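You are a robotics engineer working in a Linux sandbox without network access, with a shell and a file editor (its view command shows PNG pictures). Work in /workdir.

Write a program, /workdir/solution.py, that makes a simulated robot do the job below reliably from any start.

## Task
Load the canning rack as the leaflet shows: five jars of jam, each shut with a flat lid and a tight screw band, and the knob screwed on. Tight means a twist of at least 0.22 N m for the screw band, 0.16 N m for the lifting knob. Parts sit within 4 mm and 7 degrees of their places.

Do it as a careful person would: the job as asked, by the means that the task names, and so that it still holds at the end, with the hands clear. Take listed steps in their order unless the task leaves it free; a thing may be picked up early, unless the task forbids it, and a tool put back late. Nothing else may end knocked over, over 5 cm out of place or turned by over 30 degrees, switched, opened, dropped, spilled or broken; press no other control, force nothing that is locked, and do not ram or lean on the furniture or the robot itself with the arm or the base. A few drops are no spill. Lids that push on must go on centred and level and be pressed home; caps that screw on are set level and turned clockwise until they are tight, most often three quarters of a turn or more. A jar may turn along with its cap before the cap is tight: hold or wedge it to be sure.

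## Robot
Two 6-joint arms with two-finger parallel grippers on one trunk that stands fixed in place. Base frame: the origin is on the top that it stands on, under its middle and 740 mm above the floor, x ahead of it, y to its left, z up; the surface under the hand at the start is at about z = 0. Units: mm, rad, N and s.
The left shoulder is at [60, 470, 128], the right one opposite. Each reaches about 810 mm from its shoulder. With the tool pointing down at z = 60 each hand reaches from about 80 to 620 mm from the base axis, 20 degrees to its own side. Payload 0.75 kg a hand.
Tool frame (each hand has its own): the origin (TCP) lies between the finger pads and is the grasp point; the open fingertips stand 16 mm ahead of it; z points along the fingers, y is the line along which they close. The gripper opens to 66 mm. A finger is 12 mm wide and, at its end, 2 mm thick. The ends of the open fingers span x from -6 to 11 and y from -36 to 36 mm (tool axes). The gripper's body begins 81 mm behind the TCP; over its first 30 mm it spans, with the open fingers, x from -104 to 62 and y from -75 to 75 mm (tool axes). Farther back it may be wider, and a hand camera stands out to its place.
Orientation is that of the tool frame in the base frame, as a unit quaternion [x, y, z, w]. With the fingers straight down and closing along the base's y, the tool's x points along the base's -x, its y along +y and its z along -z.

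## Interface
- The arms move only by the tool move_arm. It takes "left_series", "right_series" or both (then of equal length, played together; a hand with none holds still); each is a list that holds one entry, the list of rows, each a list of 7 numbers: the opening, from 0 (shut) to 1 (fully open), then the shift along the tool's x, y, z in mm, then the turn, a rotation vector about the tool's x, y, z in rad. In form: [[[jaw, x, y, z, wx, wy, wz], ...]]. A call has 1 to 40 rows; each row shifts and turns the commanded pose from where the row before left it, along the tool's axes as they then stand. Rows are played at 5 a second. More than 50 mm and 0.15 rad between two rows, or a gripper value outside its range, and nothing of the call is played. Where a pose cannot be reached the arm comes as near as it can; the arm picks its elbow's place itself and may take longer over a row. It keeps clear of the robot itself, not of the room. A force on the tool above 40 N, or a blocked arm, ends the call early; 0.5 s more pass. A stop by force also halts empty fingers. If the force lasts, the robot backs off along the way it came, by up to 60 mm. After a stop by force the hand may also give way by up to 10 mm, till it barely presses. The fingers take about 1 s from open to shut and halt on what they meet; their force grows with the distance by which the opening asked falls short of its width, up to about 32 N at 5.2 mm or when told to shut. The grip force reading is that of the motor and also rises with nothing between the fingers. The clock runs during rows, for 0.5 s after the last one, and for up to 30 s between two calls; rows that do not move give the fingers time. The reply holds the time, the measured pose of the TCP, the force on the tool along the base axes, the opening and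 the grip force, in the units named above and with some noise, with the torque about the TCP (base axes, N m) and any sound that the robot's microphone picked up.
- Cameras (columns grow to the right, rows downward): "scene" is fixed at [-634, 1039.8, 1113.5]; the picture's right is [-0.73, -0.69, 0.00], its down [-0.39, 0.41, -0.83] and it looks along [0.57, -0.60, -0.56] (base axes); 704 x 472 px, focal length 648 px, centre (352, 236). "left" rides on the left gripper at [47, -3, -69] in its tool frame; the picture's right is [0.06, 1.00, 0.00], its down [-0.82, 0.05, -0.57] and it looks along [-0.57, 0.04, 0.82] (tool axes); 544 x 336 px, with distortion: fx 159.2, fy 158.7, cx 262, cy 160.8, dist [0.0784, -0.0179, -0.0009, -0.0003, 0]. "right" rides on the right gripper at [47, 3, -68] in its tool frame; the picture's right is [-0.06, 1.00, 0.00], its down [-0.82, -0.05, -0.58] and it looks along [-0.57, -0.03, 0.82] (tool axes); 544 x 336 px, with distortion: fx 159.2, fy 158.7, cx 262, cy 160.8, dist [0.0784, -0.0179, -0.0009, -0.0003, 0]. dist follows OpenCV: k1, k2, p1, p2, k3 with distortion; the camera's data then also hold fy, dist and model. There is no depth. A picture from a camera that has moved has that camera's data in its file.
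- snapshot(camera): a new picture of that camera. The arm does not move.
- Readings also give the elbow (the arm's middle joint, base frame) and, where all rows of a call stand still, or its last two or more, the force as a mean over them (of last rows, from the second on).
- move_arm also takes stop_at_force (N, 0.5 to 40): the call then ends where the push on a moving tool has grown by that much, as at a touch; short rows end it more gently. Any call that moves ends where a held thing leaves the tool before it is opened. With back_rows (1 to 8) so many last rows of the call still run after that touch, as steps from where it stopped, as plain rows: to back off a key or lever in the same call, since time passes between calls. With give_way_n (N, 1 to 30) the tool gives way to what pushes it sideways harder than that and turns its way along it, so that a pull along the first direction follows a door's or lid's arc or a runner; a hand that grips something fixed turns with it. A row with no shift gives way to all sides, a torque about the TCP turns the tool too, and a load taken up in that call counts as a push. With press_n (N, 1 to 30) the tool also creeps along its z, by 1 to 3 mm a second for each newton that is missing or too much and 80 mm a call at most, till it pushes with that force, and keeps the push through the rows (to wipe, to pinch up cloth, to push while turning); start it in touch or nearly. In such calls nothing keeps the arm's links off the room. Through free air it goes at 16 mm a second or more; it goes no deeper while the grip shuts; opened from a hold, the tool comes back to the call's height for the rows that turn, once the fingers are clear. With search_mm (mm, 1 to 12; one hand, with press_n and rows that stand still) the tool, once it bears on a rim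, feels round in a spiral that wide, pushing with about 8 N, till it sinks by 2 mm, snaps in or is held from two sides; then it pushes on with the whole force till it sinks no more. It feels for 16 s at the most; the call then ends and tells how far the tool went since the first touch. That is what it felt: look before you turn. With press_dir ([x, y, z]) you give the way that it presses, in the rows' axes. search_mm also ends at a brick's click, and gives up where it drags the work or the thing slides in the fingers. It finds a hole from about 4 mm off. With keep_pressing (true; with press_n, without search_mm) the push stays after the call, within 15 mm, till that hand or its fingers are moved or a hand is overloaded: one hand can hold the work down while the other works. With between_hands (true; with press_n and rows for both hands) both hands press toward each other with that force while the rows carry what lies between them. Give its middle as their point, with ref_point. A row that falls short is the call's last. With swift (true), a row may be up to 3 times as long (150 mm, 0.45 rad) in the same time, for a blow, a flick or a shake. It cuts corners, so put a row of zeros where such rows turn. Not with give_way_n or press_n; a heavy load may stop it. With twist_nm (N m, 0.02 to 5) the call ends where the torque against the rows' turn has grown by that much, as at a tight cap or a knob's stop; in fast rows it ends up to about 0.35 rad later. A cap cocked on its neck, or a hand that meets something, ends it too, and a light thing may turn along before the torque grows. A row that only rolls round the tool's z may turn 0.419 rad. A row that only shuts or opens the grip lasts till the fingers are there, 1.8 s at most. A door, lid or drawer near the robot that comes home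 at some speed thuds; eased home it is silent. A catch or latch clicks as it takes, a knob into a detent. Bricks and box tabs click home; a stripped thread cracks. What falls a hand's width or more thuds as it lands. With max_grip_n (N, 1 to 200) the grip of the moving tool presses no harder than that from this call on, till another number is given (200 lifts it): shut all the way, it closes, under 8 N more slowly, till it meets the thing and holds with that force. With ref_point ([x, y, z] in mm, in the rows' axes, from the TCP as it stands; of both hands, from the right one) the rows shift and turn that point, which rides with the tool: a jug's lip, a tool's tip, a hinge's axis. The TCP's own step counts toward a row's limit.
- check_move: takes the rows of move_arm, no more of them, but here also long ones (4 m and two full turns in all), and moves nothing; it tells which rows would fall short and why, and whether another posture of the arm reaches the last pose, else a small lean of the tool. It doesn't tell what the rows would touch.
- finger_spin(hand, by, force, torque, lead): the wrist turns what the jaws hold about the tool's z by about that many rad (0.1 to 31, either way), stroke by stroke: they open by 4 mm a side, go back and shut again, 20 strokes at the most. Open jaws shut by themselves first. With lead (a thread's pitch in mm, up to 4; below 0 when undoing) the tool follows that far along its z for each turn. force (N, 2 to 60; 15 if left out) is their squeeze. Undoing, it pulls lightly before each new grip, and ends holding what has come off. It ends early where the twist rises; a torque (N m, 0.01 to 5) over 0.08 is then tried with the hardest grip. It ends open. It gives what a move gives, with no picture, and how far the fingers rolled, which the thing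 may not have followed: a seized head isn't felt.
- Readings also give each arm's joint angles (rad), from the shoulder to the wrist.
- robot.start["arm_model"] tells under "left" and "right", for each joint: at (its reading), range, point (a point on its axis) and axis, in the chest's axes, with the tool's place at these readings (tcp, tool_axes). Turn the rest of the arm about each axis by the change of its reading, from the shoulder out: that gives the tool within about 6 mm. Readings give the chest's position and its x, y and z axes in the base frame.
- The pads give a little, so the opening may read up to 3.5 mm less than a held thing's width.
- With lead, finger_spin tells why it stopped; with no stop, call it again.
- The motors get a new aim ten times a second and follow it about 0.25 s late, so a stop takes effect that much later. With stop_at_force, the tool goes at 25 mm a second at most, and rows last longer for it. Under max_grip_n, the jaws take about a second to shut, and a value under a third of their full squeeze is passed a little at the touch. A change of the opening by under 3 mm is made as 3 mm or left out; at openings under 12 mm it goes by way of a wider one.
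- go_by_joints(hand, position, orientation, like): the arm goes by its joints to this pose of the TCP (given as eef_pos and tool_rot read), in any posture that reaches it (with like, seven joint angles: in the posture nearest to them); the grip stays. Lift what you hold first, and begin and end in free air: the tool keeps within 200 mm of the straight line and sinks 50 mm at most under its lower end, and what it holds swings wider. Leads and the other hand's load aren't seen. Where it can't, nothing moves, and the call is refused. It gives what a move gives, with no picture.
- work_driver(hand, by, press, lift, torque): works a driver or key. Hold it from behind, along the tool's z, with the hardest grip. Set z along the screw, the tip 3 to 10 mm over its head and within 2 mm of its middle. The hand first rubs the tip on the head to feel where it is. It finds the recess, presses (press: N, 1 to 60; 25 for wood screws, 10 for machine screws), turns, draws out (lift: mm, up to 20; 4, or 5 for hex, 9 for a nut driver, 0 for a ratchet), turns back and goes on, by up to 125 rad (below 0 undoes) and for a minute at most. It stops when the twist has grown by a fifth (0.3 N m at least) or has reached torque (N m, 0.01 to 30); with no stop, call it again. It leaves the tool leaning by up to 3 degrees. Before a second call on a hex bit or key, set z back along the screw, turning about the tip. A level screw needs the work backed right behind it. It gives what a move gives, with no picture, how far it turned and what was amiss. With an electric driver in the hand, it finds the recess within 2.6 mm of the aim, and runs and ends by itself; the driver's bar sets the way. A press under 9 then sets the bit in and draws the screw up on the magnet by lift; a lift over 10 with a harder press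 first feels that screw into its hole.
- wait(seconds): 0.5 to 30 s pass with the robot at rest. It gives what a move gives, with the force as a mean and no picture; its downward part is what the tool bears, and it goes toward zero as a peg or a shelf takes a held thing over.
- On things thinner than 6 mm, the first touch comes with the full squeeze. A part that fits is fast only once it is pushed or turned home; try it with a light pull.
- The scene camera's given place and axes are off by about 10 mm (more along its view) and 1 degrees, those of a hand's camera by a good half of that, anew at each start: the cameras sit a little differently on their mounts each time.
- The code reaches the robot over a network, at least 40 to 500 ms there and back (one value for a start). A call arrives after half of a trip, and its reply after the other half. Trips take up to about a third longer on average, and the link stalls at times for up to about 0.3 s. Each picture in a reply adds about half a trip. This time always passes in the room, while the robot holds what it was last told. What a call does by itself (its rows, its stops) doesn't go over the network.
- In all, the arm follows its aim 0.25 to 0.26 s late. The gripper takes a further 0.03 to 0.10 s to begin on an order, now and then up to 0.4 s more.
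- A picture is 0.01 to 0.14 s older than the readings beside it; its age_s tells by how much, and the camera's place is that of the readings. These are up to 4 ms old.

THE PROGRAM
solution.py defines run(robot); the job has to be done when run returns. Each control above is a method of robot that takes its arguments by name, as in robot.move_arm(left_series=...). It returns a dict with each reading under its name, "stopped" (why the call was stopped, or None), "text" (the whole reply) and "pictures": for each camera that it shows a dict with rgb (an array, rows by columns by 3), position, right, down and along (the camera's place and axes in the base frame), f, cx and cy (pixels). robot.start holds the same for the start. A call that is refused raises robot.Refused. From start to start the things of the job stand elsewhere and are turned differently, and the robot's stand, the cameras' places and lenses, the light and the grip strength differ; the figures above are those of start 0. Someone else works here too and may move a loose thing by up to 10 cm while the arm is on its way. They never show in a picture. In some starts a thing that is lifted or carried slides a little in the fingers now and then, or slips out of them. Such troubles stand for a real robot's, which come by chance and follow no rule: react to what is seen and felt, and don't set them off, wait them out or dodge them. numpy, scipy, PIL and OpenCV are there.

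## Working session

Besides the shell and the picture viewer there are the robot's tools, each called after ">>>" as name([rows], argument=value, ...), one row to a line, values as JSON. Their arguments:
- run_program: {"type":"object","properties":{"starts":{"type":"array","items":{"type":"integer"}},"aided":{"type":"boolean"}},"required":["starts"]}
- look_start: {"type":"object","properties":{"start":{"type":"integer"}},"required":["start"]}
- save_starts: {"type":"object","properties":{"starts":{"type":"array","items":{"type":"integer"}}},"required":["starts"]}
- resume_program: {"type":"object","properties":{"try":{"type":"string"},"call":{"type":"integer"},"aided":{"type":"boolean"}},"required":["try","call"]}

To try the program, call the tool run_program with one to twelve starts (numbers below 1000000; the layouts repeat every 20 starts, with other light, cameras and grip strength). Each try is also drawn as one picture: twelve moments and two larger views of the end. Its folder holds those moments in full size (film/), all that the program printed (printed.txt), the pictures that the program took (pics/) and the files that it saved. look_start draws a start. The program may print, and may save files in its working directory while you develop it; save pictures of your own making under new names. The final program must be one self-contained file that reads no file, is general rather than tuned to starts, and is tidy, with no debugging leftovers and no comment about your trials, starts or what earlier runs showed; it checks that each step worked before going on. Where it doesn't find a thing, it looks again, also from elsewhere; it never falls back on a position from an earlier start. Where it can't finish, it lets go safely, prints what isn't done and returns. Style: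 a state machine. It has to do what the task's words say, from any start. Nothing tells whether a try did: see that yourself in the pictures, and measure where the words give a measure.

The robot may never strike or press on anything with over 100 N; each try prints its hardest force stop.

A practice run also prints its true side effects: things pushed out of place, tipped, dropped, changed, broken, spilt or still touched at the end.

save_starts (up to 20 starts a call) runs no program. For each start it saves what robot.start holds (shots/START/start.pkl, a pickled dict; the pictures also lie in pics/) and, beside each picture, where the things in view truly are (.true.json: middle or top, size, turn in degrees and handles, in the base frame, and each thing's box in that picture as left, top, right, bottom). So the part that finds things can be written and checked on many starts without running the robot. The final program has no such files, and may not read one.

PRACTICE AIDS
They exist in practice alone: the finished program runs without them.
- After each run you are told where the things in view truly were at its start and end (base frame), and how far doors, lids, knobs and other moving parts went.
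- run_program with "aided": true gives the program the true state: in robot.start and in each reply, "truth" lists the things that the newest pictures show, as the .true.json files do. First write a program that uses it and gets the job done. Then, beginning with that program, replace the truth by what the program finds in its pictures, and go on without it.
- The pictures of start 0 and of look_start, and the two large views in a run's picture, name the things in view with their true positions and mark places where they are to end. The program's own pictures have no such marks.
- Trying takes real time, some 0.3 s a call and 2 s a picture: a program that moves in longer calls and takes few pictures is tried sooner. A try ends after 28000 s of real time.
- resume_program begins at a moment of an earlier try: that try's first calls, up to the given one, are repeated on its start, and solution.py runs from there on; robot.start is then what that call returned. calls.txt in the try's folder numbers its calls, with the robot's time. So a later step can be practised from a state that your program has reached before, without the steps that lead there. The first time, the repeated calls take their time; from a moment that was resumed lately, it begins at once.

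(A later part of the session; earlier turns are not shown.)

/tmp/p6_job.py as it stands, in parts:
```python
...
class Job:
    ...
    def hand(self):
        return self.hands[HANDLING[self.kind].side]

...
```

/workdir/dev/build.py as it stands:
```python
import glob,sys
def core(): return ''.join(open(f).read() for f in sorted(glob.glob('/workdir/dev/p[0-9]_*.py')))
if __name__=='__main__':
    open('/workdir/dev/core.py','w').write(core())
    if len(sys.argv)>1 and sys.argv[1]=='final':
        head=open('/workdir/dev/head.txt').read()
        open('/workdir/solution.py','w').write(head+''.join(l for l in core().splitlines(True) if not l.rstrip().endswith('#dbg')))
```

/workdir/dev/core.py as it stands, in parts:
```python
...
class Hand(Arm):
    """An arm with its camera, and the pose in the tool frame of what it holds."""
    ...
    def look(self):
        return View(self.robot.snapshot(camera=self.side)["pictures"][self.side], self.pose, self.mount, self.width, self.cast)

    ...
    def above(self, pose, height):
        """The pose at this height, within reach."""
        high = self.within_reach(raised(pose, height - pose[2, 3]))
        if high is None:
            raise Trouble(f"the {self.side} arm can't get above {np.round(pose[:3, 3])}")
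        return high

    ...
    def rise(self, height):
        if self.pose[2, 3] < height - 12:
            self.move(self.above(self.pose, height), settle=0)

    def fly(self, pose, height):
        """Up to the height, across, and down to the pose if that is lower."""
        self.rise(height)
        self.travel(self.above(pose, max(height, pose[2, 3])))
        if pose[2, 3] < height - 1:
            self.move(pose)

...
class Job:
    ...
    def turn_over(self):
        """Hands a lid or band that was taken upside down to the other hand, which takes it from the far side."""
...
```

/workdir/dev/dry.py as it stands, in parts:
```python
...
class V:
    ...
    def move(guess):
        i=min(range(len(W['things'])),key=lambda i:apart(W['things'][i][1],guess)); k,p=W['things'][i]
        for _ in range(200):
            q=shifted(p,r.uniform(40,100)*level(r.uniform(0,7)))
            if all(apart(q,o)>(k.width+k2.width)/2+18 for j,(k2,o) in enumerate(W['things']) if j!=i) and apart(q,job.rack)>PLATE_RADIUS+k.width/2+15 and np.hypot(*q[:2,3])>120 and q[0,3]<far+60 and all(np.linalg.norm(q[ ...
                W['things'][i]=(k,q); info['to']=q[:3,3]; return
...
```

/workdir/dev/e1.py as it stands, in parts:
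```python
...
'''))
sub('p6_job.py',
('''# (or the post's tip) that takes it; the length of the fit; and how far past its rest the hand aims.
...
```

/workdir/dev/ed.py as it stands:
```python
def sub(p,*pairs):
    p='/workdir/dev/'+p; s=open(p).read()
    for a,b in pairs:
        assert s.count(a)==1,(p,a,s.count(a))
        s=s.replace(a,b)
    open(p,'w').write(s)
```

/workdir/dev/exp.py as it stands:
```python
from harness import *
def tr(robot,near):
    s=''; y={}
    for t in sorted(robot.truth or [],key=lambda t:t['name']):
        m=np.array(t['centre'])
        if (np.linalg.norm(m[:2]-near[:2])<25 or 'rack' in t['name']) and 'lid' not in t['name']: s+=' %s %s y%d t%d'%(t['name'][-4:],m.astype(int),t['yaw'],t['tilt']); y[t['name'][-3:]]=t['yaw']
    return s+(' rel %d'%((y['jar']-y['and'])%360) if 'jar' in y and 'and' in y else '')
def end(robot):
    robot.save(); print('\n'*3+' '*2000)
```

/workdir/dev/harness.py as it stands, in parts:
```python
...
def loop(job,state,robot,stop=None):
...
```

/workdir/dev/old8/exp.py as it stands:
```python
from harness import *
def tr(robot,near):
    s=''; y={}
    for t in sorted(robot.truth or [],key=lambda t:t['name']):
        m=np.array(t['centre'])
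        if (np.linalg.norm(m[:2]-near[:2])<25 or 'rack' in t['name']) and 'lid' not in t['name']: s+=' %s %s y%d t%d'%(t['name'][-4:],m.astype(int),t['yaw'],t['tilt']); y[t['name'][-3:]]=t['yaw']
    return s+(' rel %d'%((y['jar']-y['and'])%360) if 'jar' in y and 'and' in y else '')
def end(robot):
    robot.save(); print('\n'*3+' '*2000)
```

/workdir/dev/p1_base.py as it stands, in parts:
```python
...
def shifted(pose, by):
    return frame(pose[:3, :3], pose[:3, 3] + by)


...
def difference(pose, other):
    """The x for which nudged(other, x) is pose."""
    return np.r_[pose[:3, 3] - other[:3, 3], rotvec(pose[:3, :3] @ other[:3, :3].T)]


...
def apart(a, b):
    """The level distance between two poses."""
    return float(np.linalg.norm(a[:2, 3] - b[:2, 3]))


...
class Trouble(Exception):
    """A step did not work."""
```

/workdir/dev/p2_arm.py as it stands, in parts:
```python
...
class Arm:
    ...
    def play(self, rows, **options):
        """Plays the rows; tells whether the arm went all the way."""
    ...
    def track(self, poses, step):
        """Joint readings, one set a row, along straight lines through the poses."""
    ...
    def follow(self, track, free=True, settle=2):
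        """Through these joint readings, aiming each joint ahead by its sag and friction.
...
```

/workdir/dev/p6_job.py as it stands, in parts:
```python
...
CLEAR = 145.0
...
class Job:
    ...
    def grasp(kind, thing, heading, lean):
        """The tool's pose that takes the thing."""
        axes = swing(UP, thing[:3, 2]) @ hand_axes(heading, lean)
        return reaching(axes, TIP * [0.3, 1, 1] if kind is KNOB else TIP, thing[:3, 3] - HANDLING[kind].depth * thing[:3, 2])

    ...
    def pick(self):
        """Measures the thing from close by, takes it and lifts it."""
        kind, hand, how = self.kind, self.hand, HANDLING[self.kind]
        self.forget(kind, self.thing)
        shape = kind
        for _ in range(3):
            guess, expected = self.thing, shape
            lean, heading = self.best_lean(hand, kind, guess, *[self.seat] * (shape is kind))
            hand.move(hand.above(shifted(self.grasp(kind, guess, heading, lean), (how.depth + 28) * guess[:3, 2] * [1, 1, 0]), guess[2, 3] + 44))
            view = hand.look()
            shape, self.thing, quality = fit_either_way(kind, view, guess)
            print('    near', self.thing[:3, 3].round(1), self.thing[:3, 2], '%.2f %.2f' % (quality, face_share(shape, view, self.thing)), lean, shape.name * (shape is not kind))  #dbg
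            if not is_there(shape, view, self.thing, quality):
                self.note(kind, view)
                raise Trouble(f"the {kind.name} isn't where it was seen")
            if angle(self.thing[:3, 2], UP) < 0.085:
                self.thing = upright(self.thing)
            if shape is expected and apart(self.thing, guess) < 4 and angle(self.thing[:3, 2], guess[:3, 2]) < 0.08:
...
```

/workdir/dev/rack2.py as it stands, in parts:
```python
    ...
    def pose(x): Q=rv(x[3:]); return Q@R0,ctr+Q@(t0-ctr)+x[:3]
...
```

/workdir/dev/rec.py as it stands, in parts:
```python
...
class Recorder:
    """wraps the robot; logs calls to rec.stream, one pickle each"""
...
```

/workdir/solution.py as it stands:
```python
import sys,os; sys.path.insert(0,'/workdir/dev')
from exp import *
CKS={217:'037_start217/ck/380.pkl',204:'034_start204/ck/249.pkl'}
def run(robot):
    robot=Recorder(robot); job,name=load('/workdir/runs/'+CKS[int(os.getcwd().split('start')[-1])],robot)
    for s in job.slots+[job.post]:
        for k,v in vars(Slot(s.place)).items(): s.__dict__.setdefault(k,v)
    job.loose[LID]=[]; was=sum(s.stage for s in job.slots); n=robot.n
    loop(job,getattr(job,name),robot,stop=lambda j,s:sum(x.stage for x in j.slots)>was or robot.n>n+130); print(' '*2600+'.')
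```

```bash
cd /workdir; python3 - <<'E'
import sys; sys.path.insert(0,'/workdir/dev')
from ed import sub
sub('p6_job.py',('''            hand.move(hand.above(shifted(self.grasp(kind, guess, heading, lean), (how.depth + 28) * guess[:3, 2] * [1, 1, 0]), guess[2, 3] + 44))
''','''            pose = hand.above(shifted(self.grasp(kind, guess, heading, lean), (how.depth + 28) * guess[:3, 2] * [1, 1, 0]), guess[2, 3] + 44)
            if np.linalg.norm(difference(pose, hand.pose)[3:]) > 0.5:
                hand.fly(pose, CLEAR)
            else:
                hand.move(pose)
'''))
E
python3 dev/build.py; cat dev/dry.py | cut -c1-220
```

```text
"""dev only: kinematics-only dry run of one loading step with a moved thing. dry.py first count [kinds]"""
import sys,pickle,json,io,contextlib,time; sys.path.insert(0,'/workdir/dev')
import core
from core import *
np.set_printoptions(precision=1,suppress=True,linewidth=200)
class Dry:
    class Refused(Exception): pass
    def __init__(s,start): s.start=start
class V:
    def __init__(s,hand): s.tool=hand.pose; s.eye=(hand.pose@hand.mount)[:3,3]
    def hide(s,*a): pass
W={}
def follow(self,track,free=True,settle=2):
    for q in track:
        self.q=q; W['check'](self)
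    self.aim=self.q
def swing_to(self,q):
    if q is None: raise Trouble('no posture')
    self.q=self.aim=q
def grip(self,width,force=200): self.width=width
def let_go(self): self.kind=None; self.width=66.; self.jaw=1.
def take(self,kind,thing,force):
    self.width=kind.width; self.kind,self.held,self.sureness=kind,inv(self.pose)@thing,.6
    W['things']=[t for t in W['things'] if apart(t[1],thing)>10]
Arm.follow=follow; Arm.swing_to=swing_to; Arm.play=lambda s,r,**o:True; Hand.grip=grip; Hand.let_go=let_go; Hand.take=take
Hand.look=lambda s:V(s); Hand.check_hold=lambda s,v:True; Job.follow_rack=lambda s,v,e:True
core.find_things=lambda kind,view,low,high,*g:[(p,.95) for k,p in W['things'] if k is kind and (p[:2,3]>low).all() and (p[:2,3]<high).all() and np.linalg.norm(p[:2,3]-view.eye[:2])<1.1*(view.eye[2]-p[2,3])]
core.find_fallen_jars=lambda *a:[]
def fit_standing(kind,view,guess,*a):
    if W['move']: W['move'](guess); W['move']=None
    near=[p for k,p in W['things'] if k is kind and apart(p,guess)<10]
    return (near[0],.9) if near else (guess,0.)
core.fit_standing=fit_standing; core.is_there=lambda k,v,p,q:q>.6; core.fit_thing=lambda k,v,g,s,**o:(g,.9); core.face_share=lambda *a:1.; core.share_of=lambda *a:0.
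core.fit_knob=lambda views,m:(frame(origin=m+MIDDLE[KNOB]*UP),.9)
KN={'canning jar':JAR,'flat lid':LID,'screw band':BAND}
def layout(L):
    things=[]
    for cam in ('scene','left','right'):
        for t in json.load(open(f'/workdir/shots/{L}/pics/000_{cam}.true.json'))['things']:
            if t['name'] in KN:
                k=KN[t['name']]; p=frame(origin=[*t['centre'][:2],t['centre'][2]+k.height/2])
                if all(apart(p,o)>5 for _,o in things): things.append((k,p))
    return things
def trial(seed,kinds,verbose=False):
    r=np.random.default_rng(seed); L=seed%20; kind=kinds[r.integers(len(kinds))]
    job=Job(Dry(pickle.load(open(f'/workdir/shots/{L}/start.pkl','rb')))); things=layout(L)
    jars=np.array([p[:2,3] for k,p in things if k is JAR]); far=jars[:,0].max()
    things.append((KNOB,frame(origin=[far+r.uniform(10,30),jars[:,1].min()-r.uniform(-5,15),26])))
    if min(apart(things[-1][1],p) for k,p in things[:-1])<48: things[-1][1][0,3]+=35
    job.rack=frame(rot(UP*(FRONT_RING-np.pi/2)),[*(WORK_SPOT+r.uniform(-8,8,2)),0])
    stage={JAR:0,LID:1,BAND:2,KNOB:5}[kind]; n=0 if kind is KNOB else int(r.integers(5))
    order=sorted(job.slots,key=lambda s:-np.linalg.norm(apply(job.rack,s.place)-job.hands[HANDLING[kind].side].shoulder))
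    for i,s in enumerate(order):
        s.stage=stage+(i<n); s.rims={side:frame(origin=apply(job.rack,s.place)) for side in ('left','right')}
    gone=(JAR,LID,BAND)[:stage]; mine=sorted([t for t in things if t[0] is kind],key=lambda t:apart(t[1],job.rack))
    W['things']=[t for t in things if t[0] not in gone and not any(t is m for m in mine[:n])]
    for k,p in W['things']: job.loose[k].append((p,.9))
    info={'gap':99}
    def move(guess):
        i=min(range(len(W['things'])),key=lambda i:apart(W['things'][i][1],guess)); k,p=W['things'][i]
        for _ in range(200):
            q=shifted(p,r.uniform(40,100)*level(r.uniform(0,7)))
            if all(apart(q,o)>(k.width+k2.width)/2+18 for j,(k2,o) in enumerate(W['things']) if j!=i) and apart(q,job.rack)>PLATE_RADIUS+k.width/2+15 and np.hypot(*q[:2,3])>120 and q[0,3]<far+60 and all(np.linalg.norm(q[
                W['things'][i]=(k,q); info['to']=q[:3,3]; return
    def check(hand):
        if hand.pose[2,3]>135: return
        pts=apply(hand.pose,gripper_points(hand.width))
        for k,p in W['things']:
            gap=np.maximum(np.linalg.norm(pts[:,:2]-p[:2,3],axis=1)-k.width/2,pts[:,2]-p[2,3]).min()
            if gap<info['gap']: info['gap'],info['at']=gap,(info['state'],k.name)
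    W['move'],W['check']=move,check
    for h in job.hands.values(): h.q=h.posture(frame(hand_axes(0),PARK[h.side]))
    out=io.StringIO(); state=job.plan; start=sum(s.stage for s in job.slots)
    if kind is KNOB: Job.thread_takes=staticmethod(lambda h,s:True)
    with contextlib.redirect_stdout(out):
        while state and state!=job.give_up and sum(s.stage for s in job.slots+[job.post])==start:
            info['state']=state.__name__; print('[',state.__name__); state=job.step(state)
    ok=sum(s.stage for s in job.slots+[job.post])>start
    tr=[l for l in out.getvalue().splitlines() if not l.startswith((' ','[')) and "isn't where" not in l]
    if verbose: print(out.getvalue())
    if not ok or tr or info['gap']<-1: print(seed,'L',L,kind.name,n,'OK' if ok else 'FAIL',info.get('to'),'gap %.0f'%info['gap'],info.get('at'),list(dict.fromkeys(tr))[:2],flush=True)
    return ok
if __name__=='__main__':
    a,n=int(sys.argv[1]),int(sys.argv[2]); kinds=[{'j':JAR,'l':LID,'b':BAND,'k':KNOB}[c] for c in (sys.argv[3] if len(sys.argv)>3 else 'jjlbk')]
    t=time.time(); oks=[trial(s,kinds,n==1) for s in range(a,a+n)]; print(sum(oks),'of',n,'%.0f s'%(time.time()-t))
```

```bash
cd /workdir; sed -i "s/core.face_share=lambda \*a:1.;/core.face_share=lambda *a:1.; core.shows_underside=lambda *a:False;/" dev/dry.py; (timeout 550 python3 dev/dry.py 1000 100 > /tmp/d1.txt 2>&1 &) ; timeout 550 python3 dev/dry.py 1100 100 > /tmp/d2.txt 2>&1; sleep 20; cut -c1-200 /tmp/d1.txt /tmp/d2.txt | tail -30
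```

```text
100 of 100 169 s
100 of 100 177 s
```

```bash
cd /workdir; cat > dev/drop.py <<'E'
"""dev only: run in which things are let go mid-carry or laid upside down, to practise the recovery"""
import sys,os; sys.path.insert(0,'/workdir/dev')
from exp import *
WHICH=(LID,BAND); STOP=('run_down',); FORCE={LID:1,BAND:2}
def run(robot):
    robot=Recorder(robot); job=Job(robot)
    rng=np.random.default_rng(int(os.getcwd().split('start')[-1])); done=set(); follow=Arm.follow; real=Job.place
    def place(self):
        key=(self.kind.name,id(self.slot))
        if FORCE.get(self.kind) and key not in done and self.hand is self.left:
            FORCE[self.kind]-=1; done.add(key); m,t=Hand.measure,Hand.take
            Hand.measure=lambda s,k,g:m(s,UPTURNED[k],g); Hand.take=lambda s,k,p,f:t(s,UPTURNED[k],p,f)
            try: self.turn_over()
            finally: Hand.measure,Hand.take=m,t
            self.taken[JAR]=[p for p in self.taken[JAR] if apart(p,self.thing)>5]
            raise Trouble('laid upside down')
        return real(self)
    Job.place=place
    def leaky(self,track,free=True,settle=2):
        key=(job.kind and job.kind.name,id(job.slot))
        if robot.tag=='place' and self.kind in WHICH and key not in done and len(track)>=6 and apart(self.pose,job.rack)>110:
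            done.add(key); k=int(rng.integers(2,int(.85*len(track))+1)); play=Arm.play
            def p(s,rows,**o):
                Arm.play=play
                rows=[list(r) for r in rows[:-2]]; rows[-1][0]=1.0; rows+=[[1.0,0,0,0,0,0,0]]*2
                play(s,rows); play(s,[[1.0,0,0,0,0,0,0]]*2); return False
            name=self.kind.name; Arm.play=p
            try: follow(self,track[:k],free,settle)
            except Trouble: pass
            at=self.pose[:3,3]; self.rise(170); self.look(); near=[t for t in robot.truth or [] if name in t['name'] and 'board' not in t['name']]
            print('DROP',name,k,len(track),at,[(t['centre'],t['tilt']) for t in near])
            raise Trouble('dropped')
        return follow(self,track,free,settle)
    Arm.follow=leaky
    loop(job,job.fit_cameras,robot,stop=lambda j,s:s.__name__ in STOP or robot.n>1500); print(' '*2600+'.')
E
cp dev/drop.py solution.py; cat dev/dropsum.py | head -30; cat dev/sm.sh
```

```text
import sys,re,glob,ast,numpy as np
for d in sorted(glob.glob('/workdir/runs/%s_*'%sys.argv[1])):
    L=[l for l in open(d+'/printed.txt').read().splitlines() if not re.search('stops so far|hardest press|torque grew',l)]; print('==',d[-3:])
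    for i,l in enumerate(L):
        if l.startswith('DROP'):
            m=re.match(r'DROP (\w+) (\d+) (\d+) \[(.*?)\] (.*)',l); p=np.array(m[4].split(),float); T=ast.literal_eval(m[5])
            T=[t for t in T if not (t[1]==0 and abs(t[0][2]-dict(lid=19,band=16,jar=41)[m[1]])<.6 and np.hypot(*(np.array(t[0][:2])-p[:2]))>25) and not(t[1]<3 and abs(t[0][2]-dict(lid=72,band=74,jar=-9)[m[1]])<1.1)]
            T.sort(key=lambda t:np.hypot(*(np.array(t[0][:2])-p[:2])))
            out=[]
            for k in L[i+2:]:
                if k.startswith(('DROP','SKIP')): out.append(k[:4]); break
                if re.match(r'[a-z_]+: ',k): out.append(k[:34])
                if 'inspect' in k and k.startswith('['): out.append('insp'); break
            print(i,m[1],m[2]+'/'+m[3],p.round(),[([round(v) for v in t[0]],round(t[1])) for t in T[:1]],' | '.join(dict.fromkeys(out)))
#!/bin/bash
# summary of runs: dev/sm.sh 022
for d in /workdir/runs/$1_*; do echo "== $(basename $d)"; grep -vE "stops so far|hardest press|torque grew" $d/printed.txt | grep -nE "^[a-z_]+: |NOTE|^Done|^Not done|Traceback|RACK MOVED|\] end" | cut -c1-130 | head -${2:-14}; done
```

>>> run_program(starts=[141,143,145,146], aided=true)

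```text
start 141: the program ran to its end; ended at 1321 s after 642 calls; force stops 0; side effects: none; picture: runs/041_start141/film.png
truly, at the start (base frame, mm): canning rack middle [343.0, -54.0, 50.0], turned -94.0 degrees; canning jar middle [219.0, -229.0, 41.0], turned 155.0 degrees; flat lid middle [228.0, 123.0, 19.0], turned 87.0 degrees; canning jar middle [322.0, -238.0, 41.0], turned 88.0 degrees; flat lid middle [312.0, 118.0, 19.0], turned 87.0 degrees; canning jar middle [440.0, -255.0, 41.0], turned 109.0 degrees; flat lid middle [395.0, 113.0, 19.0], turned 87.0 degrees; canning jar middle [233.0, -320.0, 41.0], turned 88.0 degrees; flat lid middle [233.0, 205.0, 19.0], turned 87.0 degrees; canning jar middle [322.0, -345.0, 41.0], turned -18.0 degrees; flat lid middle [316.0, 200.0, 19.0], turned 87.0 degrees; screw band middle [237.0, 286.0, 16.0], turned 87.0 degrees; screw band middle [314.0, 291.0, 16.0], turned 86.0 degrees; screw band middle [414.0, 212.0, 16.0], turned -145.0 degrees; screw band middle [231.0, 390.0, 16.0], turned 62.0 degrees; screw band middle [418.0, 355.0, 16.0], turned 3.0 degrees
truly, at the end (base frame, mm): canning rack middle [207.0, -40.0, 50.0], turned -114.0 degrees; canning jar middle [254.0, 11.0, 39.0], turned 166.0 degrees; flat lid middle [254.0, 11.0, 72.0], turned 91.0 degrees; canning jar middle [173.0, 21.0, 39.0], turned 179.0 degrees; flat lid middle [271.0, -69.0, 72.0], turned 11.0 degrees; canning jar middle [140.0, -55.0, 39.0], turned 111.0 degrees; flat lid middle [218.0, 49.0, 9.0], turned 100.0 degrees; canning jar middle [271.0, -68.0, 39.0], turned 166.0 degrees; flat lid middle [140.0, -55.0, 72.0], turned 63.0 degrees; canning jar middle [199.0, -109.0, 39.0], turned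 33.0 degrees; flat lid middle [199.0, -110.0, 72.0], turned 78.0 degrees; screw band middle [245.0, 286.0, 16.0], turned 86.0 degrees; screw band middle [322.0, 289.0, 16.0], turned 86.0 degrees; screw band middle [422.0, 209.0, 16.0], turned -145.0 degrees; screw band middle [240.0, 390.0, 16.0], turned 61.0 degrees; screw band middle [427.0, 352.0, 16.0], turned 2.0 degrees
                                                                                                                                                                                                                                                                                                                                                                                                                                                                                                                                                                                                                                                                                                                                                                                                                                                                                                                                                                                                                                                                                                                                                                                                                                                                                                                                                                                                                                                                                                                                                                                                                                                                                                                                                                                                                                                                                                                                                                                                                                                                                                    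                                                                                                                                                                                                                                                                                                                                                                                                                                                                                              .

start 143: the program ran to its end; ended at 1908 s after 1072 calls; force stops 0; side effects: none; picture: runs/041_start143/film.png
truly, at the start (base frame, mm): canning rack middle [371.0, -35.0, 50.0], turned -93.0 degrees; canning jar middle [286.0, -203.0, 41.0], turned 88.0 degrees; flat lid middle [297.0, 154.0, 19.0], turned 87.0 degrees; canning jar middle [372.0, -206.0, 41.0], turned 88.0 degrees; flat lid middle [381.0, 149.0, 19.0], turned 87.0 degrees; canning jar middle [458.0, -209.0, 41.0], turned 88.0 degrees; flat lid middle [465.0, 145.0, 19.0], turned 87.0 degrees; canning jar middle [260.0, -317.0, 41.0], turned 20.0 degrees; flat lid middle [301.0, 235.0, 19.0], turned 87.0 degrees; canning jar middle [381.0, -333.0, 41.0], turned 56.0 degrees; flat lid middle [385.0, 231.0, 19.0], turned 87.0 degrees; screw band middle [305.0, 317.0, 16.0], turned 87.0 degrees; screw band middle [389.0, 313.0, 16.0], turned 87.0 degrees; screw band middle [510.0, 274.0, 16.0], turned -118.0 degrees; screw band middle [310.0, 399.0, 16.0], turned 87.0 degrees; screw band middle [396.0, 439.0, 14.0], turned 66.0 degrees
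truly, at the end (base frame, mm): canning rack middle [214.0, -34.0, 50.0], turned -115.0 degrees; canning jar middle [262.0, 18.0, 39.0], turned 118.0 degrees; flat lid middle [207.0, -100.0, 72.0], turned 74.0 degrees; canning jar middle [180.0, 27.0, 39.0], turned -155.0 degrees; flat lid middle [262.0, 18.0, 72.0], turned 1.0 degrees; canning jar middle [147.0, -46.0, 39.0], turned 87.0 degrees; flat lid middle [180.0, 27.0, 72.0], turned 73.0 degrees; canning jar middle [278.0, -63.0, 39.0], turned 91.0 degrees; flat lid middle [147.0, -46.0, 72.0], turned 54.0 degrees; canning jar middle [206.0, -101.0, 39.0], turned 114.0 degrees; flat lid middle [278.0, -63.0, 72.0], turned 53.0 degrees; screw band middle [180.0, 27.0, 74.0], turned -104.0 degrees; screw band middle [206.0, -101.0, 74.0], turned 56.0 degrees; screw band middle [278.0, -63.0, 74.0], turned -178.0 degrees; screw band middle [147.0, -46.0, 74.0], turned 69.0 degrees; screw band middle [262.0, 18.0, 74.0], turned 8.0 degrees
                                                                                                                                                                                                                                                                                                                                                                                                                                                                                                                                                                                                                                                                                                                                                                                                                                                                                                                                                                                                                                                                                                                                                                                                                                                                                                                                                                                                                                           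                                                                                                                                                                                                                                                                                                                                                                                                                                                                                                                                                                                                                                                                                                                                                                                                                                                                                                                                                                                                                                                                                                                                                       .

start 145: the program ran to its end; ended at 1375 s after 802 calls; force stops 2, the hardest at 40 N; side effects: none; picture: runs/041_start145/film.png
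truly, at the start (base frame, mm): canning rack middle [366.0, -64.0, 50.0], turned -92.0 degrees; canning jar middle [255.0, -227.0, 41.0], turned 39.0 degrees; flat lid middle [291.0, 107.0, 19.0], turned 90.0 degrees; canning jar middle [365.0, -247.0, 41.0], turned 93.0 degrees; flat lid middle [375.0, 107.0, 19.0], turned 90.0 degrees; canning jar middle [477.0, -254.0, 41.0], turned 134.0 degrees; flat lid middle [459.0, 107.0, 19.0], turned 90.0 degrees; canning jar middle [228.0, -376.0, 37.0], turned -144.0 degrees; flat lid middle [291.0, 189.0, 19.0], turned 90.0 degrees; canning jar middle [357.0, -361.0, 41.0], turned -107.0 degrees; flat lid middle [375.0, 189.0, 19.0], turned 90.0 degrees; screw band middle [275.0, 284.0, 16.0], turned -150.0 degrees; screw band middle [375.0, 271.0, 16.0], turned 90.0 degrees; screw band middle [473.0, 205.0, 16.0], turned 57.0 degrees; screw band middle [513.0, 314.0, 13.0], turned 52.0 degrees; screw band middle [380.0, 384.0, 16.0], turned -97.0 degrees
truly, at the end (base frame, mm): canning rack middle [212.0, -37.0, 50.0], turned -114.0 degrees; canning jar middle [257.0, 15.0, 39.0], turned 55.0 degrees; flat lid middle [204.0, -107.0, 72.0], turned 103.0 degrees; canning jar middle [177.0, 23.0, 39.0], turned 169.0 degrees; flat lid middle [275.0, -65.0, 72.0], turned -34.0 degrees; canning jar middle [145.0, -53.0, 39.0], turned 142.0 degrees; flat lid middle [257.0, 14.0, 72.0], turned 151.0 degrees; canning jar middle [204.0, -107.0, 39.0], turned 140.0 degrees; flat lid middle [177.0, 23.0, 72.0], turned 141.0 degrees; canning jar middle [275.0, -65.0, 39.0], turned -52.0 degrees; flat lid middle [145.0, -53.0, 72.0], turned 74.0 degrees; screw band middle [204.0, -107.0, 74.0], turned -161.0 degrees; screw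 band middle [275.0, -65.0, 74.0], turned 57.0 degrees; screw band middle [145.0, -53.0, 74.0], turned 38.0 degrees; screw band middle [177.0, 23.0, 74.0], turned 32.0 degrees; screw band middle [257.0, 15.0, 74.0], turned -164.0 degrees
                                                                                                                                                                                                                                                                                                                                                                                                                                                                                                                                                                                                                                                                                                                                                                                                                                                                                                                                                                                                                                                                                                                                                                                                                                                                                                                                                                                                                                                                                                                                                                                                                                                                                                                                                                                                                                                                                                                                                                                                                                                                                                                                                                                                                                                  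                                                                                                                                                                                                                                                                                                                                                .

start 146: the program ran to its end; ended at 1320 s after 688 calls; force stops 0; side effects: none; picture: runs/041_start146/film.png
truly, at the start (base frame, mm): canning rack middle [375.0, -65.0, 50.0], turned -90.0 degrees; canning jar middle [292.0, -241.0, 41.0], turned 78.0 degrees; flat lid middle [286.0, 103.0, 19.0], turned 91.0 degrees; canning jar middle [376.0, -259.0, 41.0], turned 78.0 degrees; flat lid middle [370.0, 104.0, 19.0], turned 91.0 degrees; canning jar middle [460.0, -276.0, 41.0], turned 78.0 degrees; flat lid middle [454.0, 105.0, 19.0], turned 91.0 degrees; canning jar middle [274.0, -325.0, 41.0], turned 78.0 degrees; flat lid middle [286.0, 185.0, 19.0], turned 91.0 degrees; canning jar middle [359.0, -343.0, 41.0], turned 78.0 degrees; flat lid middle [370.0, 186.0, 19.0], turned 91.0 degrees; screw band middle [285.0, 267.0, 16.0], turned 91.0 degrees; screw band middle [459.0, 180.0, 16.0], turned 157.0 degrees; screw band middle [443.0, 263.0, 16.0], turned 11.0 degrees; screw band middle [312.0, 339.0, 16.0], turned 4.0 degrees; screw band middle [396.0, 364.0, 16.0], turned -24.0 degrees
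truly, at the end (base frame, mm): canning rack middle [211.0, -41.0, 50.0], turned -114.0 degrees; canning jar middle [258.0, 9.0, 39.0], turned 126.0 degrees; flat lid middle [203.0, -111.0, 72.0], turned 49.0 degrees; canning jar middle [176.0, 19.0, 39.0], turned 39.0 degrees; flat lid middle [259.0, 13.0, 74.0], turned 119.0 degrees; canning jar middle [204.0, -111.0, 39.0], turned 129.0 degrees; flat lid middle [143.0, -54.0, 72.0], turned -157.0 degrees; canning jar middle [275.0, -71.0, 39.0], turned 162.0 degrees; flat lid middle [275.0, -70.0, 72.0], turned 61.0 degrees; canning jar middle [144.0, -53.0, 39.0], turned 123.0 degrees; flat lid middle [268.0, 45.0, 24.0], turned -80.0 degrees; screw band middle [285.0, 267.0, 16.0], turned 91.0 degrees; screw band middle [459.0, 180.0, 16.0], turned 157.0 degrees; screw band middle [443.0, 263.0, 16.0], turned 11.0 degrees; screw band middle [312.0, 339.0, 16.0], turned 4.0 degrees; screw band middle [396.0, 364.0, 16.0], turned -24.0 degrees
                                                                                                                                                                                                                                                                                                                                                                                                                                                                                                                                                                                                                                                                                                                                                                                                                                                                                                                                                                                                                                                                                                                                                                                                                                                                                                                                                                                                                                        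                                                                                                                                                                                                                                                                                                                                                                                                                                                                                                                                                                                                                                                                                                                                                                                                                                                                                                                                                                                                                                                                                                                                                          .
```

```bash
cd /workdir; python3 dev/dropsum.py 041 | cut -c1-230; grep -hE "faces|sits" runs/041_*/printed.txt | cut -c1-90
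```

```text
== 141
188 lid 8/22 [309.  72.  72.] [([304, 60, 5], 8)] recover: the lid slipped out of th | insp
246 lid 17/26 [206.  64. 106.] [([216, 63, 9], 1)] recover: the lid slipped out of th | insp
307 lid 9/13 [280.  21. 107.] [([218, 49, 9], 0)] recover: the lid slipped out of th | insp
== 143
209 lid 16/20 [303. -25. 106.] [([316, -13, 8], 19)] recover: the lid slipped out of th | insp
268 lid 12/32 [295. 120.  51.] [([311, 104, 8], 16)] pick: the left fingers shut to 0 m | insp
346 lid 8/13 [202.  63. 105.] [([215, 67, 9], 0)] pick: the left arm can't reach the | insp
603 band 35/42 [138.  22. 111.] [] insp
655 band 5/36 [402. 399.  59.] [([404, 403, 16], 0)] insp
711 band 13/29 [249.  98. 117.] [([284, 92, 12], 171)] pick: the band isn't where it was  | insp
== 145
192 lid 8/17 [342.  28.  65.] [([354, 40, 3], 0)] insp
233 lid 13/24 [231.  99.  76.] [([224, 112, 3], 0)] recover: the lid slipped out of th | insp
282 lid 2/19 [446.  97.  56.] [([487, 125, 13], 9)] insp
338 lid 4/12 [212. 102.  82.] [([225, 101, 3], 0)] pick: the left arm stopped on its  | insp
492 band 8/36 [360. 164.  52.] [([515, 312, 13], 12)] insp
537 band 23/31 [333. 105.  62.] [([338, 128, 16], 0)] insp
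581 band 24/36 [289. 147.  55.] [([306, 151, 20], 9)] insp
== 146
209 lid 13/17 [305. -27. 107.] [([317, -23, 8], 16)] pick: the lid isn't where it was s | insp
262 lid 21/30 [176.  50. 105.] [] insp
307 lid 7/16 [297. -11. 106.] [([305, -19, 9], 0)] find: the right arm can't get abov | insp
370 lid 11/31 [268.  94. 130.] [([268, 45, 24], 74)] find: no loose lid is to be seen w
    faces [-0.42 -2.8  -0.24 -0.02 -0.04 -0.  ] 0.70
    faces [-0.09 -0.56 -2.03 -0.02  0.03 -0.  ] 0.74
    faces [ 1.07 -3.8  -1.9   0.   -0.01  0.  ] 0.73
    faces [-1.41 -0.13  4.44 -0.15 -0.03  0.  ] 0.63
    faces [-2.41 -1.03 -2.23  0.06  0.01 -0.  ] 0.61
    faces [ 0.35 -0.93 -0.45 -0.01 -0.03 -0.  ] 0.58
    faces [-1.04 -0.95  0.25 -0.03 -0.05  0.  ] 0.78
    faces [ 0.77  0.05 -0.23  0.01  0.01 -0.  ] 0.79
    faces [-1.41 -0.7  -2.69 -0.03 -0.01  0.  ] 0.67
    faces [ 0.3  -0.09 -0.46  0.04  0.01  0.  ] 0.72
      sits [ 1.15 -0.41  0.15  0.01 -0.  ] 0.99
    faces [-2.58  2.21 -2.51  0.02 -0.02 -0.  ] 0.56
    faces [-1.34  0.83  1.32  0.03  0.03  0.  ] 0.51
      sits [-0.72 -1.06 -0.36  0.01 -0.  ] 0.99
    faces [-1.53 -0.34  0.   -0.07  0.02  0.  ] 0.76
    faces [ 0.4  -0.34 -0.06 -0.01 -0.01 -0.  ] 0.63
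      sits [ 0.49  1.45  1.18 -0.01 -0.  ] 0.85
      sits [-0.02 -0.51  0.13  0.01  0.02] 0.97
    faces [ 2.78 -1.24  0.18  0.01 -0.01  0.  ] 0.85
    faces [ 1.68  0.15 -0.88  0.01  0.   -0.  ] 0.60
    faces [-2.62 -1.59 -0.39 -0.02  0.05 -0.  ] 0.88
    faces [-0.01 -0.61 -0.21 -0.   -0.    0.  ] 0.83
      sits [-0.04  1.89  1.02  0.01  0.02] 0.89
    faces [-2.67  0.23 -2.08  0.02 -0.03 -0.  ] 0.64
    faces [ 0.2   0.6  -1.38 -0.03  0.01 -0.  ] 0.66
    faces [ 0.04 -2.05 -5.33  0.   -0.03 -0.  ] 0.57
    faces [-1.4  -0.69  3.33 -0.12  0.03  0.  ] 0.47
      sits [-0.59 -0.98  2.05  0.   -0.01] 0.93
    faces [-0.81 -2.95 -4.77  0.    0.01 -0.  ] 0.50
      sits [-0.07 -1.74  0.25  0.01 -0.  ] 1.00
      sits [ 0.27 -0.72 -0.33  0.01  0.01] 0.97
      sits [ 0.6  -1.45 -0.98  0.01  0.01] 0.97
      sits [ 0.85 -0.58  0.05  0.01 -0.  ] 0.99
    faces [ 0.54 -1.78 -1.21  0.05  0.04 -0.  ] 0.79
    faces [-0.25  0.27  0.17 -0.04 -0.03 -0.  ] 0.66
    faces [-0.39 -6.2   4.15 -0.01  0.02 -0.  ] 0.67
    faces [ 3.21  1.89 -5.81  0.   -0.   -0.  ] 0.61
    faces [ 1.52  1.23 -3.41  0.11 -0.05  0.  ] 0.76
    faces [ 1.37  0.08  0.96 -0.06 -0.   -0.  ] 0.76
```

```bash
cd /workdir; for s in 141 146 143 145; do echo == $s; grep -E "^[a-z_]+: |turn_over|^Not done" runs/041_start$s/printed.txt | grep -v "laid upside\|dropped\|recover: the lid slipped" | cut -c1-110 | uniq -c | head -28; done
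```

```text
== 141
      1 [317] turn_over lid 0 t=557
      1 pick: the left fingers shut to 22 mm on a thing of 50 mm
      4 find: no loose lid is to be seen within reach
      1 pick: the left arm can't reach the lid at [216.  56.   6.]
      1 Not done: 1 of the 5 lids aren't on.
      1 Not done: 5 of the 5 bands aren't on.
      1 Not done: 5 of the 5 bands aren't tight.
      1 Not done: the knob isn't screwed tight.
== 146
      1 seek: the left arm can't get above [ 292. -234.  200.]
      1 pick: the lid isn't where it was seen
      1 [382] turn_over lid 3 t=610
      1 find: the right arm can't get above [300.  -9.  12.]
      1 [522] turn_over lid 2 t=921
      4 find: no loose lid is to be seen within reach
      1 Not done: 1 of the 5 lids aren't on.
      1 Not done: 5 of the 5 bands aren't on.
      1 Not done: 5 of the 5 bands aren't tight.
      1 Not done: the knob isn't screwed tight.
== 143
      1 place: the right fingers shut to 31 mm on a thing of 50 mm
      1 pick: the left fingers shut to 0 mm on a thing of 50 mm
      1 pick: the left arm can't reach the lid at [208.  63.   8.]
      1 pick: the left arm can't reach the lid at [208.  64.   8.]
      5 centre_lid: a lid doesn't show on its jar
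      1 [635] turn_over lid 2 t=1093
      1 seek: the left arm can't get above [ 376. -333.  200.]
      1 place: the band doesn't show to the hand that is to take it
      1 [839] turn_over band 3 t=1476
      1 [955] turn_over band 2 t=1685
      4 pick: the band isn't where it was seen
      1 [1044] turn_over band 2 t=1844
== 145
      1 fit_arms: the sightings of the rack don't agree
      1 place: the right fingers shut to 0 mm on a thing of 50 mm
      1 pick: the left arm stopped on its way: stopped in row 3 (left hand): the force on the tool passed its limit at
      1 pick: the left arm stopped on its way: stopped in row 4 (left hand): the force on the tool passed its limit at
      2 place: the band doesn't show to the hand that is to take it
```

```bash
cd /workdir; f(){ grep -v "^ *\.$" runs/041_start$1/printed.txt | grep -vE "inch|^    rack|TROUBLE" | awk -v a=$2 -v b=$3 '/^\[/{n=substr($1,2)+0} n>=a&&n<=b' | cut -c1-150; }; f 141 405 470 | head -30; echo ======; f 143 395 600 | head -90
```

```text
[413] recover lid 1 t=750
[417] plan lid 1 t=756
[417] find lid 1 t=756
    guess [325.62  45.59   9.42] [0.01 0.   1.  ] 0.0 -2.411577943155302
[424] pick lid 1 t=774
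    near [324.8  42.2   3.6] [0.04 0.04 1.  ] 0.94 0.97 0.0 
    at [ 1.37 -0.53  1.2 ] [-0.01 -0.    0.01]
    held [ 2.   0.  11.5] [ 0.   -0.01 -1.  ] 0.94 was [ 2.3  0.  12. ] [-0.  0. -1.] 48.8
[435] place lid 1 t=792
    carry [ 95. 106. 106. 106.] 0.0 [275.  20.]
DROP lid 9 13 [279.74  20.54 106.81] [([458.0, 75.0, 7.0], 13), ([271.0, -69.0, 72.0], 0), ([218.0, 49.0, 9.0], 0), ([140.0, -55.0, 72.0], 0), ([199.0
place: dropped
[439] recover lid 1 t=797
    held [2.2 0.  8.7] [ 0.05 -0.01 -1.  ] 0.31 was [ 2.   0.  11.5] [ 0.   -0.01 -1.  ] 32.9
    carry [174. 165. 163. 154.] 85.26188129254618 [298.  26.]
      down 2.2 [0.7  0.43 4.47] [-0.6, -0.2, 3.6]
recover: the lid slipped out of the fingers
[448] recover lid 1 t=812
[452] plan lid 1 t=819
[452] seek lid 1 t=819
[456] find lid 1 t=831
    guess [453.68  80.82  14.75] [0.18 0.02 0.98] 0.4 -0.7796427343218625
[458] pick lid 1 t=836
    near [458.7  82.5   9. ] [ 0.24 -0.    0.97] 0.81 1.00 0.48 
    at [0.99 0.64 1.85] [ 0.01 -0.02 -0.01]
    held [ 2.   0.3 14.6] [-0.37 -0.03 -0.93] 0.81 was [ 2.4  0.  12.6] [-0.47  0.02 -0.88] 48.8
[469] place lid 1 t=855
    carry [ 58.  57.  56.  68.  97. 107. 117.] 0.0 [321.  32.]
    held [ 2.   0.  15.2] [-0.37 -0.05 -0.93] 0.91 was [ 2.4  0.  12.6] [-0.47  0.02 -0.88] 48.8
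      down 5.6 [ 0.85 -1.63  7.29] [-0.9, 3.7, 1.0]
======
[397] recover lid 3 t=643
[401] plan lid 3 t=649
[401] find lid 3 t=649
    guess [295.35 233.71  19.76] [ 0.09 -0.03  1.  ] 0.0 -0.7869731785105194
[403] pick lid 3 t=652
    near [295.8 233.5  20.4] [ 0.02 -0.    1.  ] 1.00 0.97 0.0 
    at [-0.15  0.41 -1.27] [-0.   -0.01 -0.01]
    held [ 2.  0. 10.] [-0.01 -0.   -1.  ] 1.00 was [2.3 0.  9.8] [-0.  0. -1.] 48.8
[414] place lid 3 t=666
    carry [ 64.  49.  49.  49.  52.  83. 104. 105. 105.] 0.0 [135.  58.]
    held [2.5 0.1 9.9] [ 0.01  0.02 -1.  ] 0.77 was [ 2.  0. 10.] [-0.01 -0.   -1.  ] 48.8
      down 5.6 [-0.02  1.36  4.76] [-1.3, 12.7, -1.6]
      down 2.2 [0.03 0.63 3.91] [-0.8, 1.0, 3.3]
[423] inspect lid 3 t=685
    placed [139.4 -47.4  75.7] [-0.79  1.3  -0.17  0.    0.  ] 0.33 0.95 jam 0.000
[424] plan lid 3 t=685
[424] find lid 1 t=685
    guess [304.82  -0.5   25.93] [0.01 0.05 1.  ] -0.24 0.10925481193435971
[426] pick lid 1 t=692
    near [308.8 -14.1  12.2] [0.17 0.08 0.98] 0.63 1.00 -0.16 
    near [311.3 -13.1  10.6] [0.28 0.1  0.95] 0.87 1.00 0.0 
    near [311.7 -12.9  10.3] [0.28 0.1  0.95] 0.83 1.00 0.16 
    at [ 0.18 -0.74  1.36] [-0.   -0.01 -0.  ]
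    held [ 1.8  0.2 10. ] [-0.15  0.01 -0.99] 0.78 was [2.3 0.  9.7] [-0.17  0.01 -0.99] 48.8
[440] place lid 1 t=716
    carry [100. 104. 107. 107. 107.] 0.0 [273.   6.]
    held [ 1.6 -0.  10.6] [-0.15 -0.   -0.99] 0.62 was [ 1.8  0.2 10. ] [-0.15  0.01 -0.99] 48.8
      down 5.6 [ 0.2  -0.53  6.2 ] [-0.6, 0.7, 4.0]
      down 2.2 [-0.18  0.06  3.14] [-0.6, 2.2, 1.7]
[448] inspect lid 1 t=731
    placed [256.2  19.4  76.5] [-0.57  2.2   1.63 -0.03 -0.01] 0.63 1.00 jam 0.000
[449] plan lid 1 t=731
[449] find lid 2 t=731
    guess [280.83 102.5   16.69] [ 0.03 -0.19  0.98] 0.0 -1.629404958956062
[451] pick lid 2 t=734
    near [280.  105.7   9.8] [-0.01 -0.3   0.95] 0.93 1.00 0.0 
    near [280.1 105.3   9.4] [ 0.01 -0.3   0.95] 0.91 0.94 0.08 
    at [-0.53  1.79 -0.99] [0. 0. 0.]
    held [0.5 0.1 9.9] [-0.07 -0.01 -1.  ] 0.96 was [0.5 0.  9.8] [-0.08 -0.   -1.  ] 48.9
[464] place lid 2 t=752
    carry [ 55.  82. 107. 106. 115.] 0.0 [196.  57.]
    NOTE 465 heard: thud
DROP lid 8 13 [201.91  62.85 105.03] [([206.0, -102.0, 72.0], 0), ([262.0, 19.0, 72.0], 0), ([215.0, 67.0, 9.0], 0), ([146.0, -48.0, 72.0], 0), ([279.
place: dropped
[468] recover lid 2 t=757
[470] plan lid 2 t=759
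[470] seek lid 2 t=759
[474] find lid 2 t=770
    guess [208.84  65.42  12.39] [ 0.15 -0.09  0.99] 0.32 -1.617983769508174
[476] pick lid 2 t=777
    near [208.1  63.1   7.7] [0.14 0.04 0.99] 0.70 0.91 0.32 
pick: the left arm can't reach the lid at [208.  63.   8.]
[478] recover lid 2 t=783
[482] plan lid 2 t=792
[482] find lid 2 t=792
    guess [536.28 174.65  22.97] [-0.12  0.15  0.98] 0.0 -0.7548352966480089
    guess [208.14  68.05  16.27] [ 0.14 -0.09  0.99] -0.24 1.5826059788609594
[490] pick lid 2 t=811
    near [208.2  63.8   8.1] [0.1  0.03 0.99] 0.73 0.86 0.56 
pick: the left arm can't reach the lid at [208.  64.   8.]
[493] recover lid 2 t=825
[497] plan lid 2 t=834
[497] find lid 2 t=834
    guess [207.88  68.82  17.47] [ 0.15 -0.09  0.98] -0.24 1.5826669568043847
[501] pick lid 2 t=846
    near [208.2  65.1  13.7] [-0.01 -0.02  1.  ] 0.62 0.96 -0.32 
    at [-1.54  1.19 -0.84] [ 0.01 -0.   -0.  ]
    held [ 0.2  1.  10.9] [-0.02  0.01 -1.  ] 0.67 was [ 4.7  0.  10.9] [ 0.31  0.   -0.95] 48.8
[512] place lid 2 t=866
    carry [103. 105. 107. 108. 110. 110. 110. 109. 108. 109. 112.] 0.0 [184.  24.]
    held [ 5.3 -0.2  9.6] [ 0.39  0.   -0.92] 0.42 was [ 4.7  0.  10.9] [ 0.31  0.   -0.95] 48.8
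      down 5.6 [1.54 1.23 8.3 ] [-0.9, 5.2, 9.1]
    held [ 6.3 -0.1 10.6] [-0.26  0.02 -0.97] 0.51 was [ 4.7  0.  10.9] [ 0.31  0.   -0.95] 48.8
      down 5.6 [-0.    1.12  7.04] [-1.6, 7.3, 2.9]
      down 2.2 [0.81 0.81 6.2 ] [0.4, 0.3, 10.5]
[528] inspect lid 2 t=894
    placed [175.   29.7  76.2] [ 1.13  5.52  1.21 -0.    0.  ] 0.53 0.80 jam 0.425
[529] centre_lid lid 2 t=894
    look lid [175.9  22.6  76.3] [ 1.16 -2.89  0.32  0.06 -0.07] 0.42 0.76
    look lid [177.7  28.4  77.3] [ 2.95  2.89  1.31  0.08 -0.01] 0.47 0.78
    look lid [174.1  23.4  76.1] [-0.6  -2.1   0.1   0.05 -0.03] 0.36 0.75
centre_lid: a lid doesn't show on its jar
[540] recover lid 2 t=917
[544] inspect lid 2 t=923
    placed [174.8  25.6  75.7] [ 1.03  1.5   0.74 -0.01  0.  ] 0.50 0.83 jam 0.304
[548] centre_lid lid 2 t=932
    look lid [175.9  22.8  76.2] [ 1.19 -2.67  0.23  0.06 -0.07] 0.42 0.75
    look lid [177.9  28.5  77.3] [ 3.16  3.    1.26  0.08 -0.  ] 0.48 0.78
    look lid [174.4  23.5  76. ] [-0.36 -2.04 -0.04  0.06 -0.01] 0.39 0.74
centre_lid: a lid doesn't show on its jar
```

```bash
cd /workdir; f(){ grep -v "^ *\.$" runs/041_start$1/printed.txt | grep -vE "^    rack|TROUBLE" | awk -v a=$2 -v b=$3 '/^\[/{n=substr($1,2)+0} n>=a&&n<=b' | cut -c1-190; }; grep -n -B9 -A3 "stopped on its way" runs/041_start145/printed.txt | grep -v TROUBLE | cut -c1-220 | head -50;  grep -B3 "band isn't where" runs/041_start143/printed.txt | grep near | cut -c1-150; grep "upturned" runs/041_*/printed.txt | cut -c14-120
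```

```text
314-    guess [230.96 119.19  18.15] [-0.04 -0.04  1.  ] 0.24 -1.1169954970998668
315-[445] pick lid 2 t=748
316-    near [222.2 115.4   6.9] [ 0.03 -0.03  1.  ] 0.78 1.00 0.24 
317-    near [221.8 115.1   5.7] [ 0.02 -0.01  1.  ] 0.78 1.00 0.24 
318-      inch [0.98 0.96 1.07]
319-      inch [ 1.27 -0.18  3.38]
320-      inch [ 1.85 -1.51  4.68]
321-      inch [ 1.98 -1.89  6.01]
322-    NOTE 455 stopped in row 3 (left hand): the force on the tool passed its limit at 40 N (the readings are from after the stop); the commanded pose is now the mea
323:pick: the left arm stopped on its way: stopped in row 3 (left hand): the force on the tool passed its limit at 40 N (the readings are from after the stop); the commanded pose is now the measured one
325-[455] recover lid 2 t=763
326-[459] plan lid 2 t=768
--
346-    rack 46 [-0.22  0.65 -0.41  0.   -0.   -0.  ]
347-[485] find lid 2 t=819
348-    guess [222.43 103.67   8.76] [ 0.   -0.01  1.  ] 0.24 -2.1531154351291537
349-[487] pick lid 2 t=826
350-    near [221.7 101.5   1.7] [ 0.03 -0.01  1.  ] 0.81 0.90 0.16 
351-      inch [ 0.96 -1.97  4.31]
352-      inch [ 1.21 -2.3   6.32]
353-      inch [ 1.45 -2.42  7.69]
354-    NOTE 494 stopped in row 4 (left hand): the force on the tool passed its limit at 40 N (the readings are from after the stop); the commanded pose is now the mea
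355:pick: the left arm stopped on its way: stopped in row 4 (left hand): the force on the tool passed its limit at 40 N (the readings are from after the stop); the commanded pose is now the measured one
357-[494] recover lid 2 t=838
358-[498] plan lid 2 t=844
    near [277.1  93.   15.8] [-0.01  0.06  1.  ] 0.51 1.00 0.0 
    near [277.5  92.5  14.2] [0.15 0.14 0.98] 0.65 1.00 0.0 
    near [278.   92.8  17.4] [0.05 0.05 1.  ] 0.41 0.98 0.0 
    near [277.6  93.5  16.8] [0.04 0.02 1.  ] 0.48 1.00 0.0 
    near [279.   92.9  18.8] [0.15 0.17 0.97] 0.57 0.92 0.08 
t141/printed.txt:    near [340.1 108.9  14.5] [ 0.13 -0.08  0.99] 0.99 0.82 0.24 upturned lid
t141/printed.txt:    near [340.3 108.9  14.7] [ 0.13 -0.08  0.99] 0.99 0.83 0.16 upturned lid
t143/printed.txt:    near [180.6  33.   75.6] [ 0.01 -0.    1.  ] 0.91 0.95 0.16 upturned lid
t143/printed.txt:    near [180.5  32.7  75.5] [0.01 0.01 1.  ] 0.82 0.91 0.0 upturned lid
t143/printed.txt:    near [67.6 71.1 15.2] [0.01 0.04 1.  ] 0.75 0.77 0.08 upturned band
t143/printed.txt:    near [68.9 72.3 14.9] [-0.01  0.01  1.  ] 0.87 0.99 -0.16 upturned band
t143/printed.txt:    near [ 377.7 -331.3   21.5] [0.01 0.01 1.  ] 0.96 0.84 0.08 upturned band
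t143/printed.txt:    near [ 377.4 -331.5   21.7] [0.   0.01 1.  ] 0.93 0.90 0.16 upturned band
t143/printed.txt:    near [277.1  91.   19.2] [ 0.01 -0.02  1.  ] 0.69 0.69 0.0 upturned band
t143/printed.txt:    near [277.3  90.6  18.2] [ 0.09 -0.13  0.99] 0.71 0.92 0.0 upturned band
t146/printed.txt:    near [196.3 104.8   2.3] [-0.  0.  1.] 0.98 0.91 0.0 upturned lid
t146/printed.txt:    near [196.6 104.8   2.4] [-0.    0.01  1.  ] 0.98 0.91 0.0 upturned lid
t146/printed.txt:    near [ 291.  -235.    13.5] [0.01 0.02 1.  ] 0.92 0.86 0.0 upturned lid
t146/printed.txt:    near [ 291.1 -235.    13.4] [0.01 0.02 1.  ] 0.94 0.87 0.0 upturned lid
```

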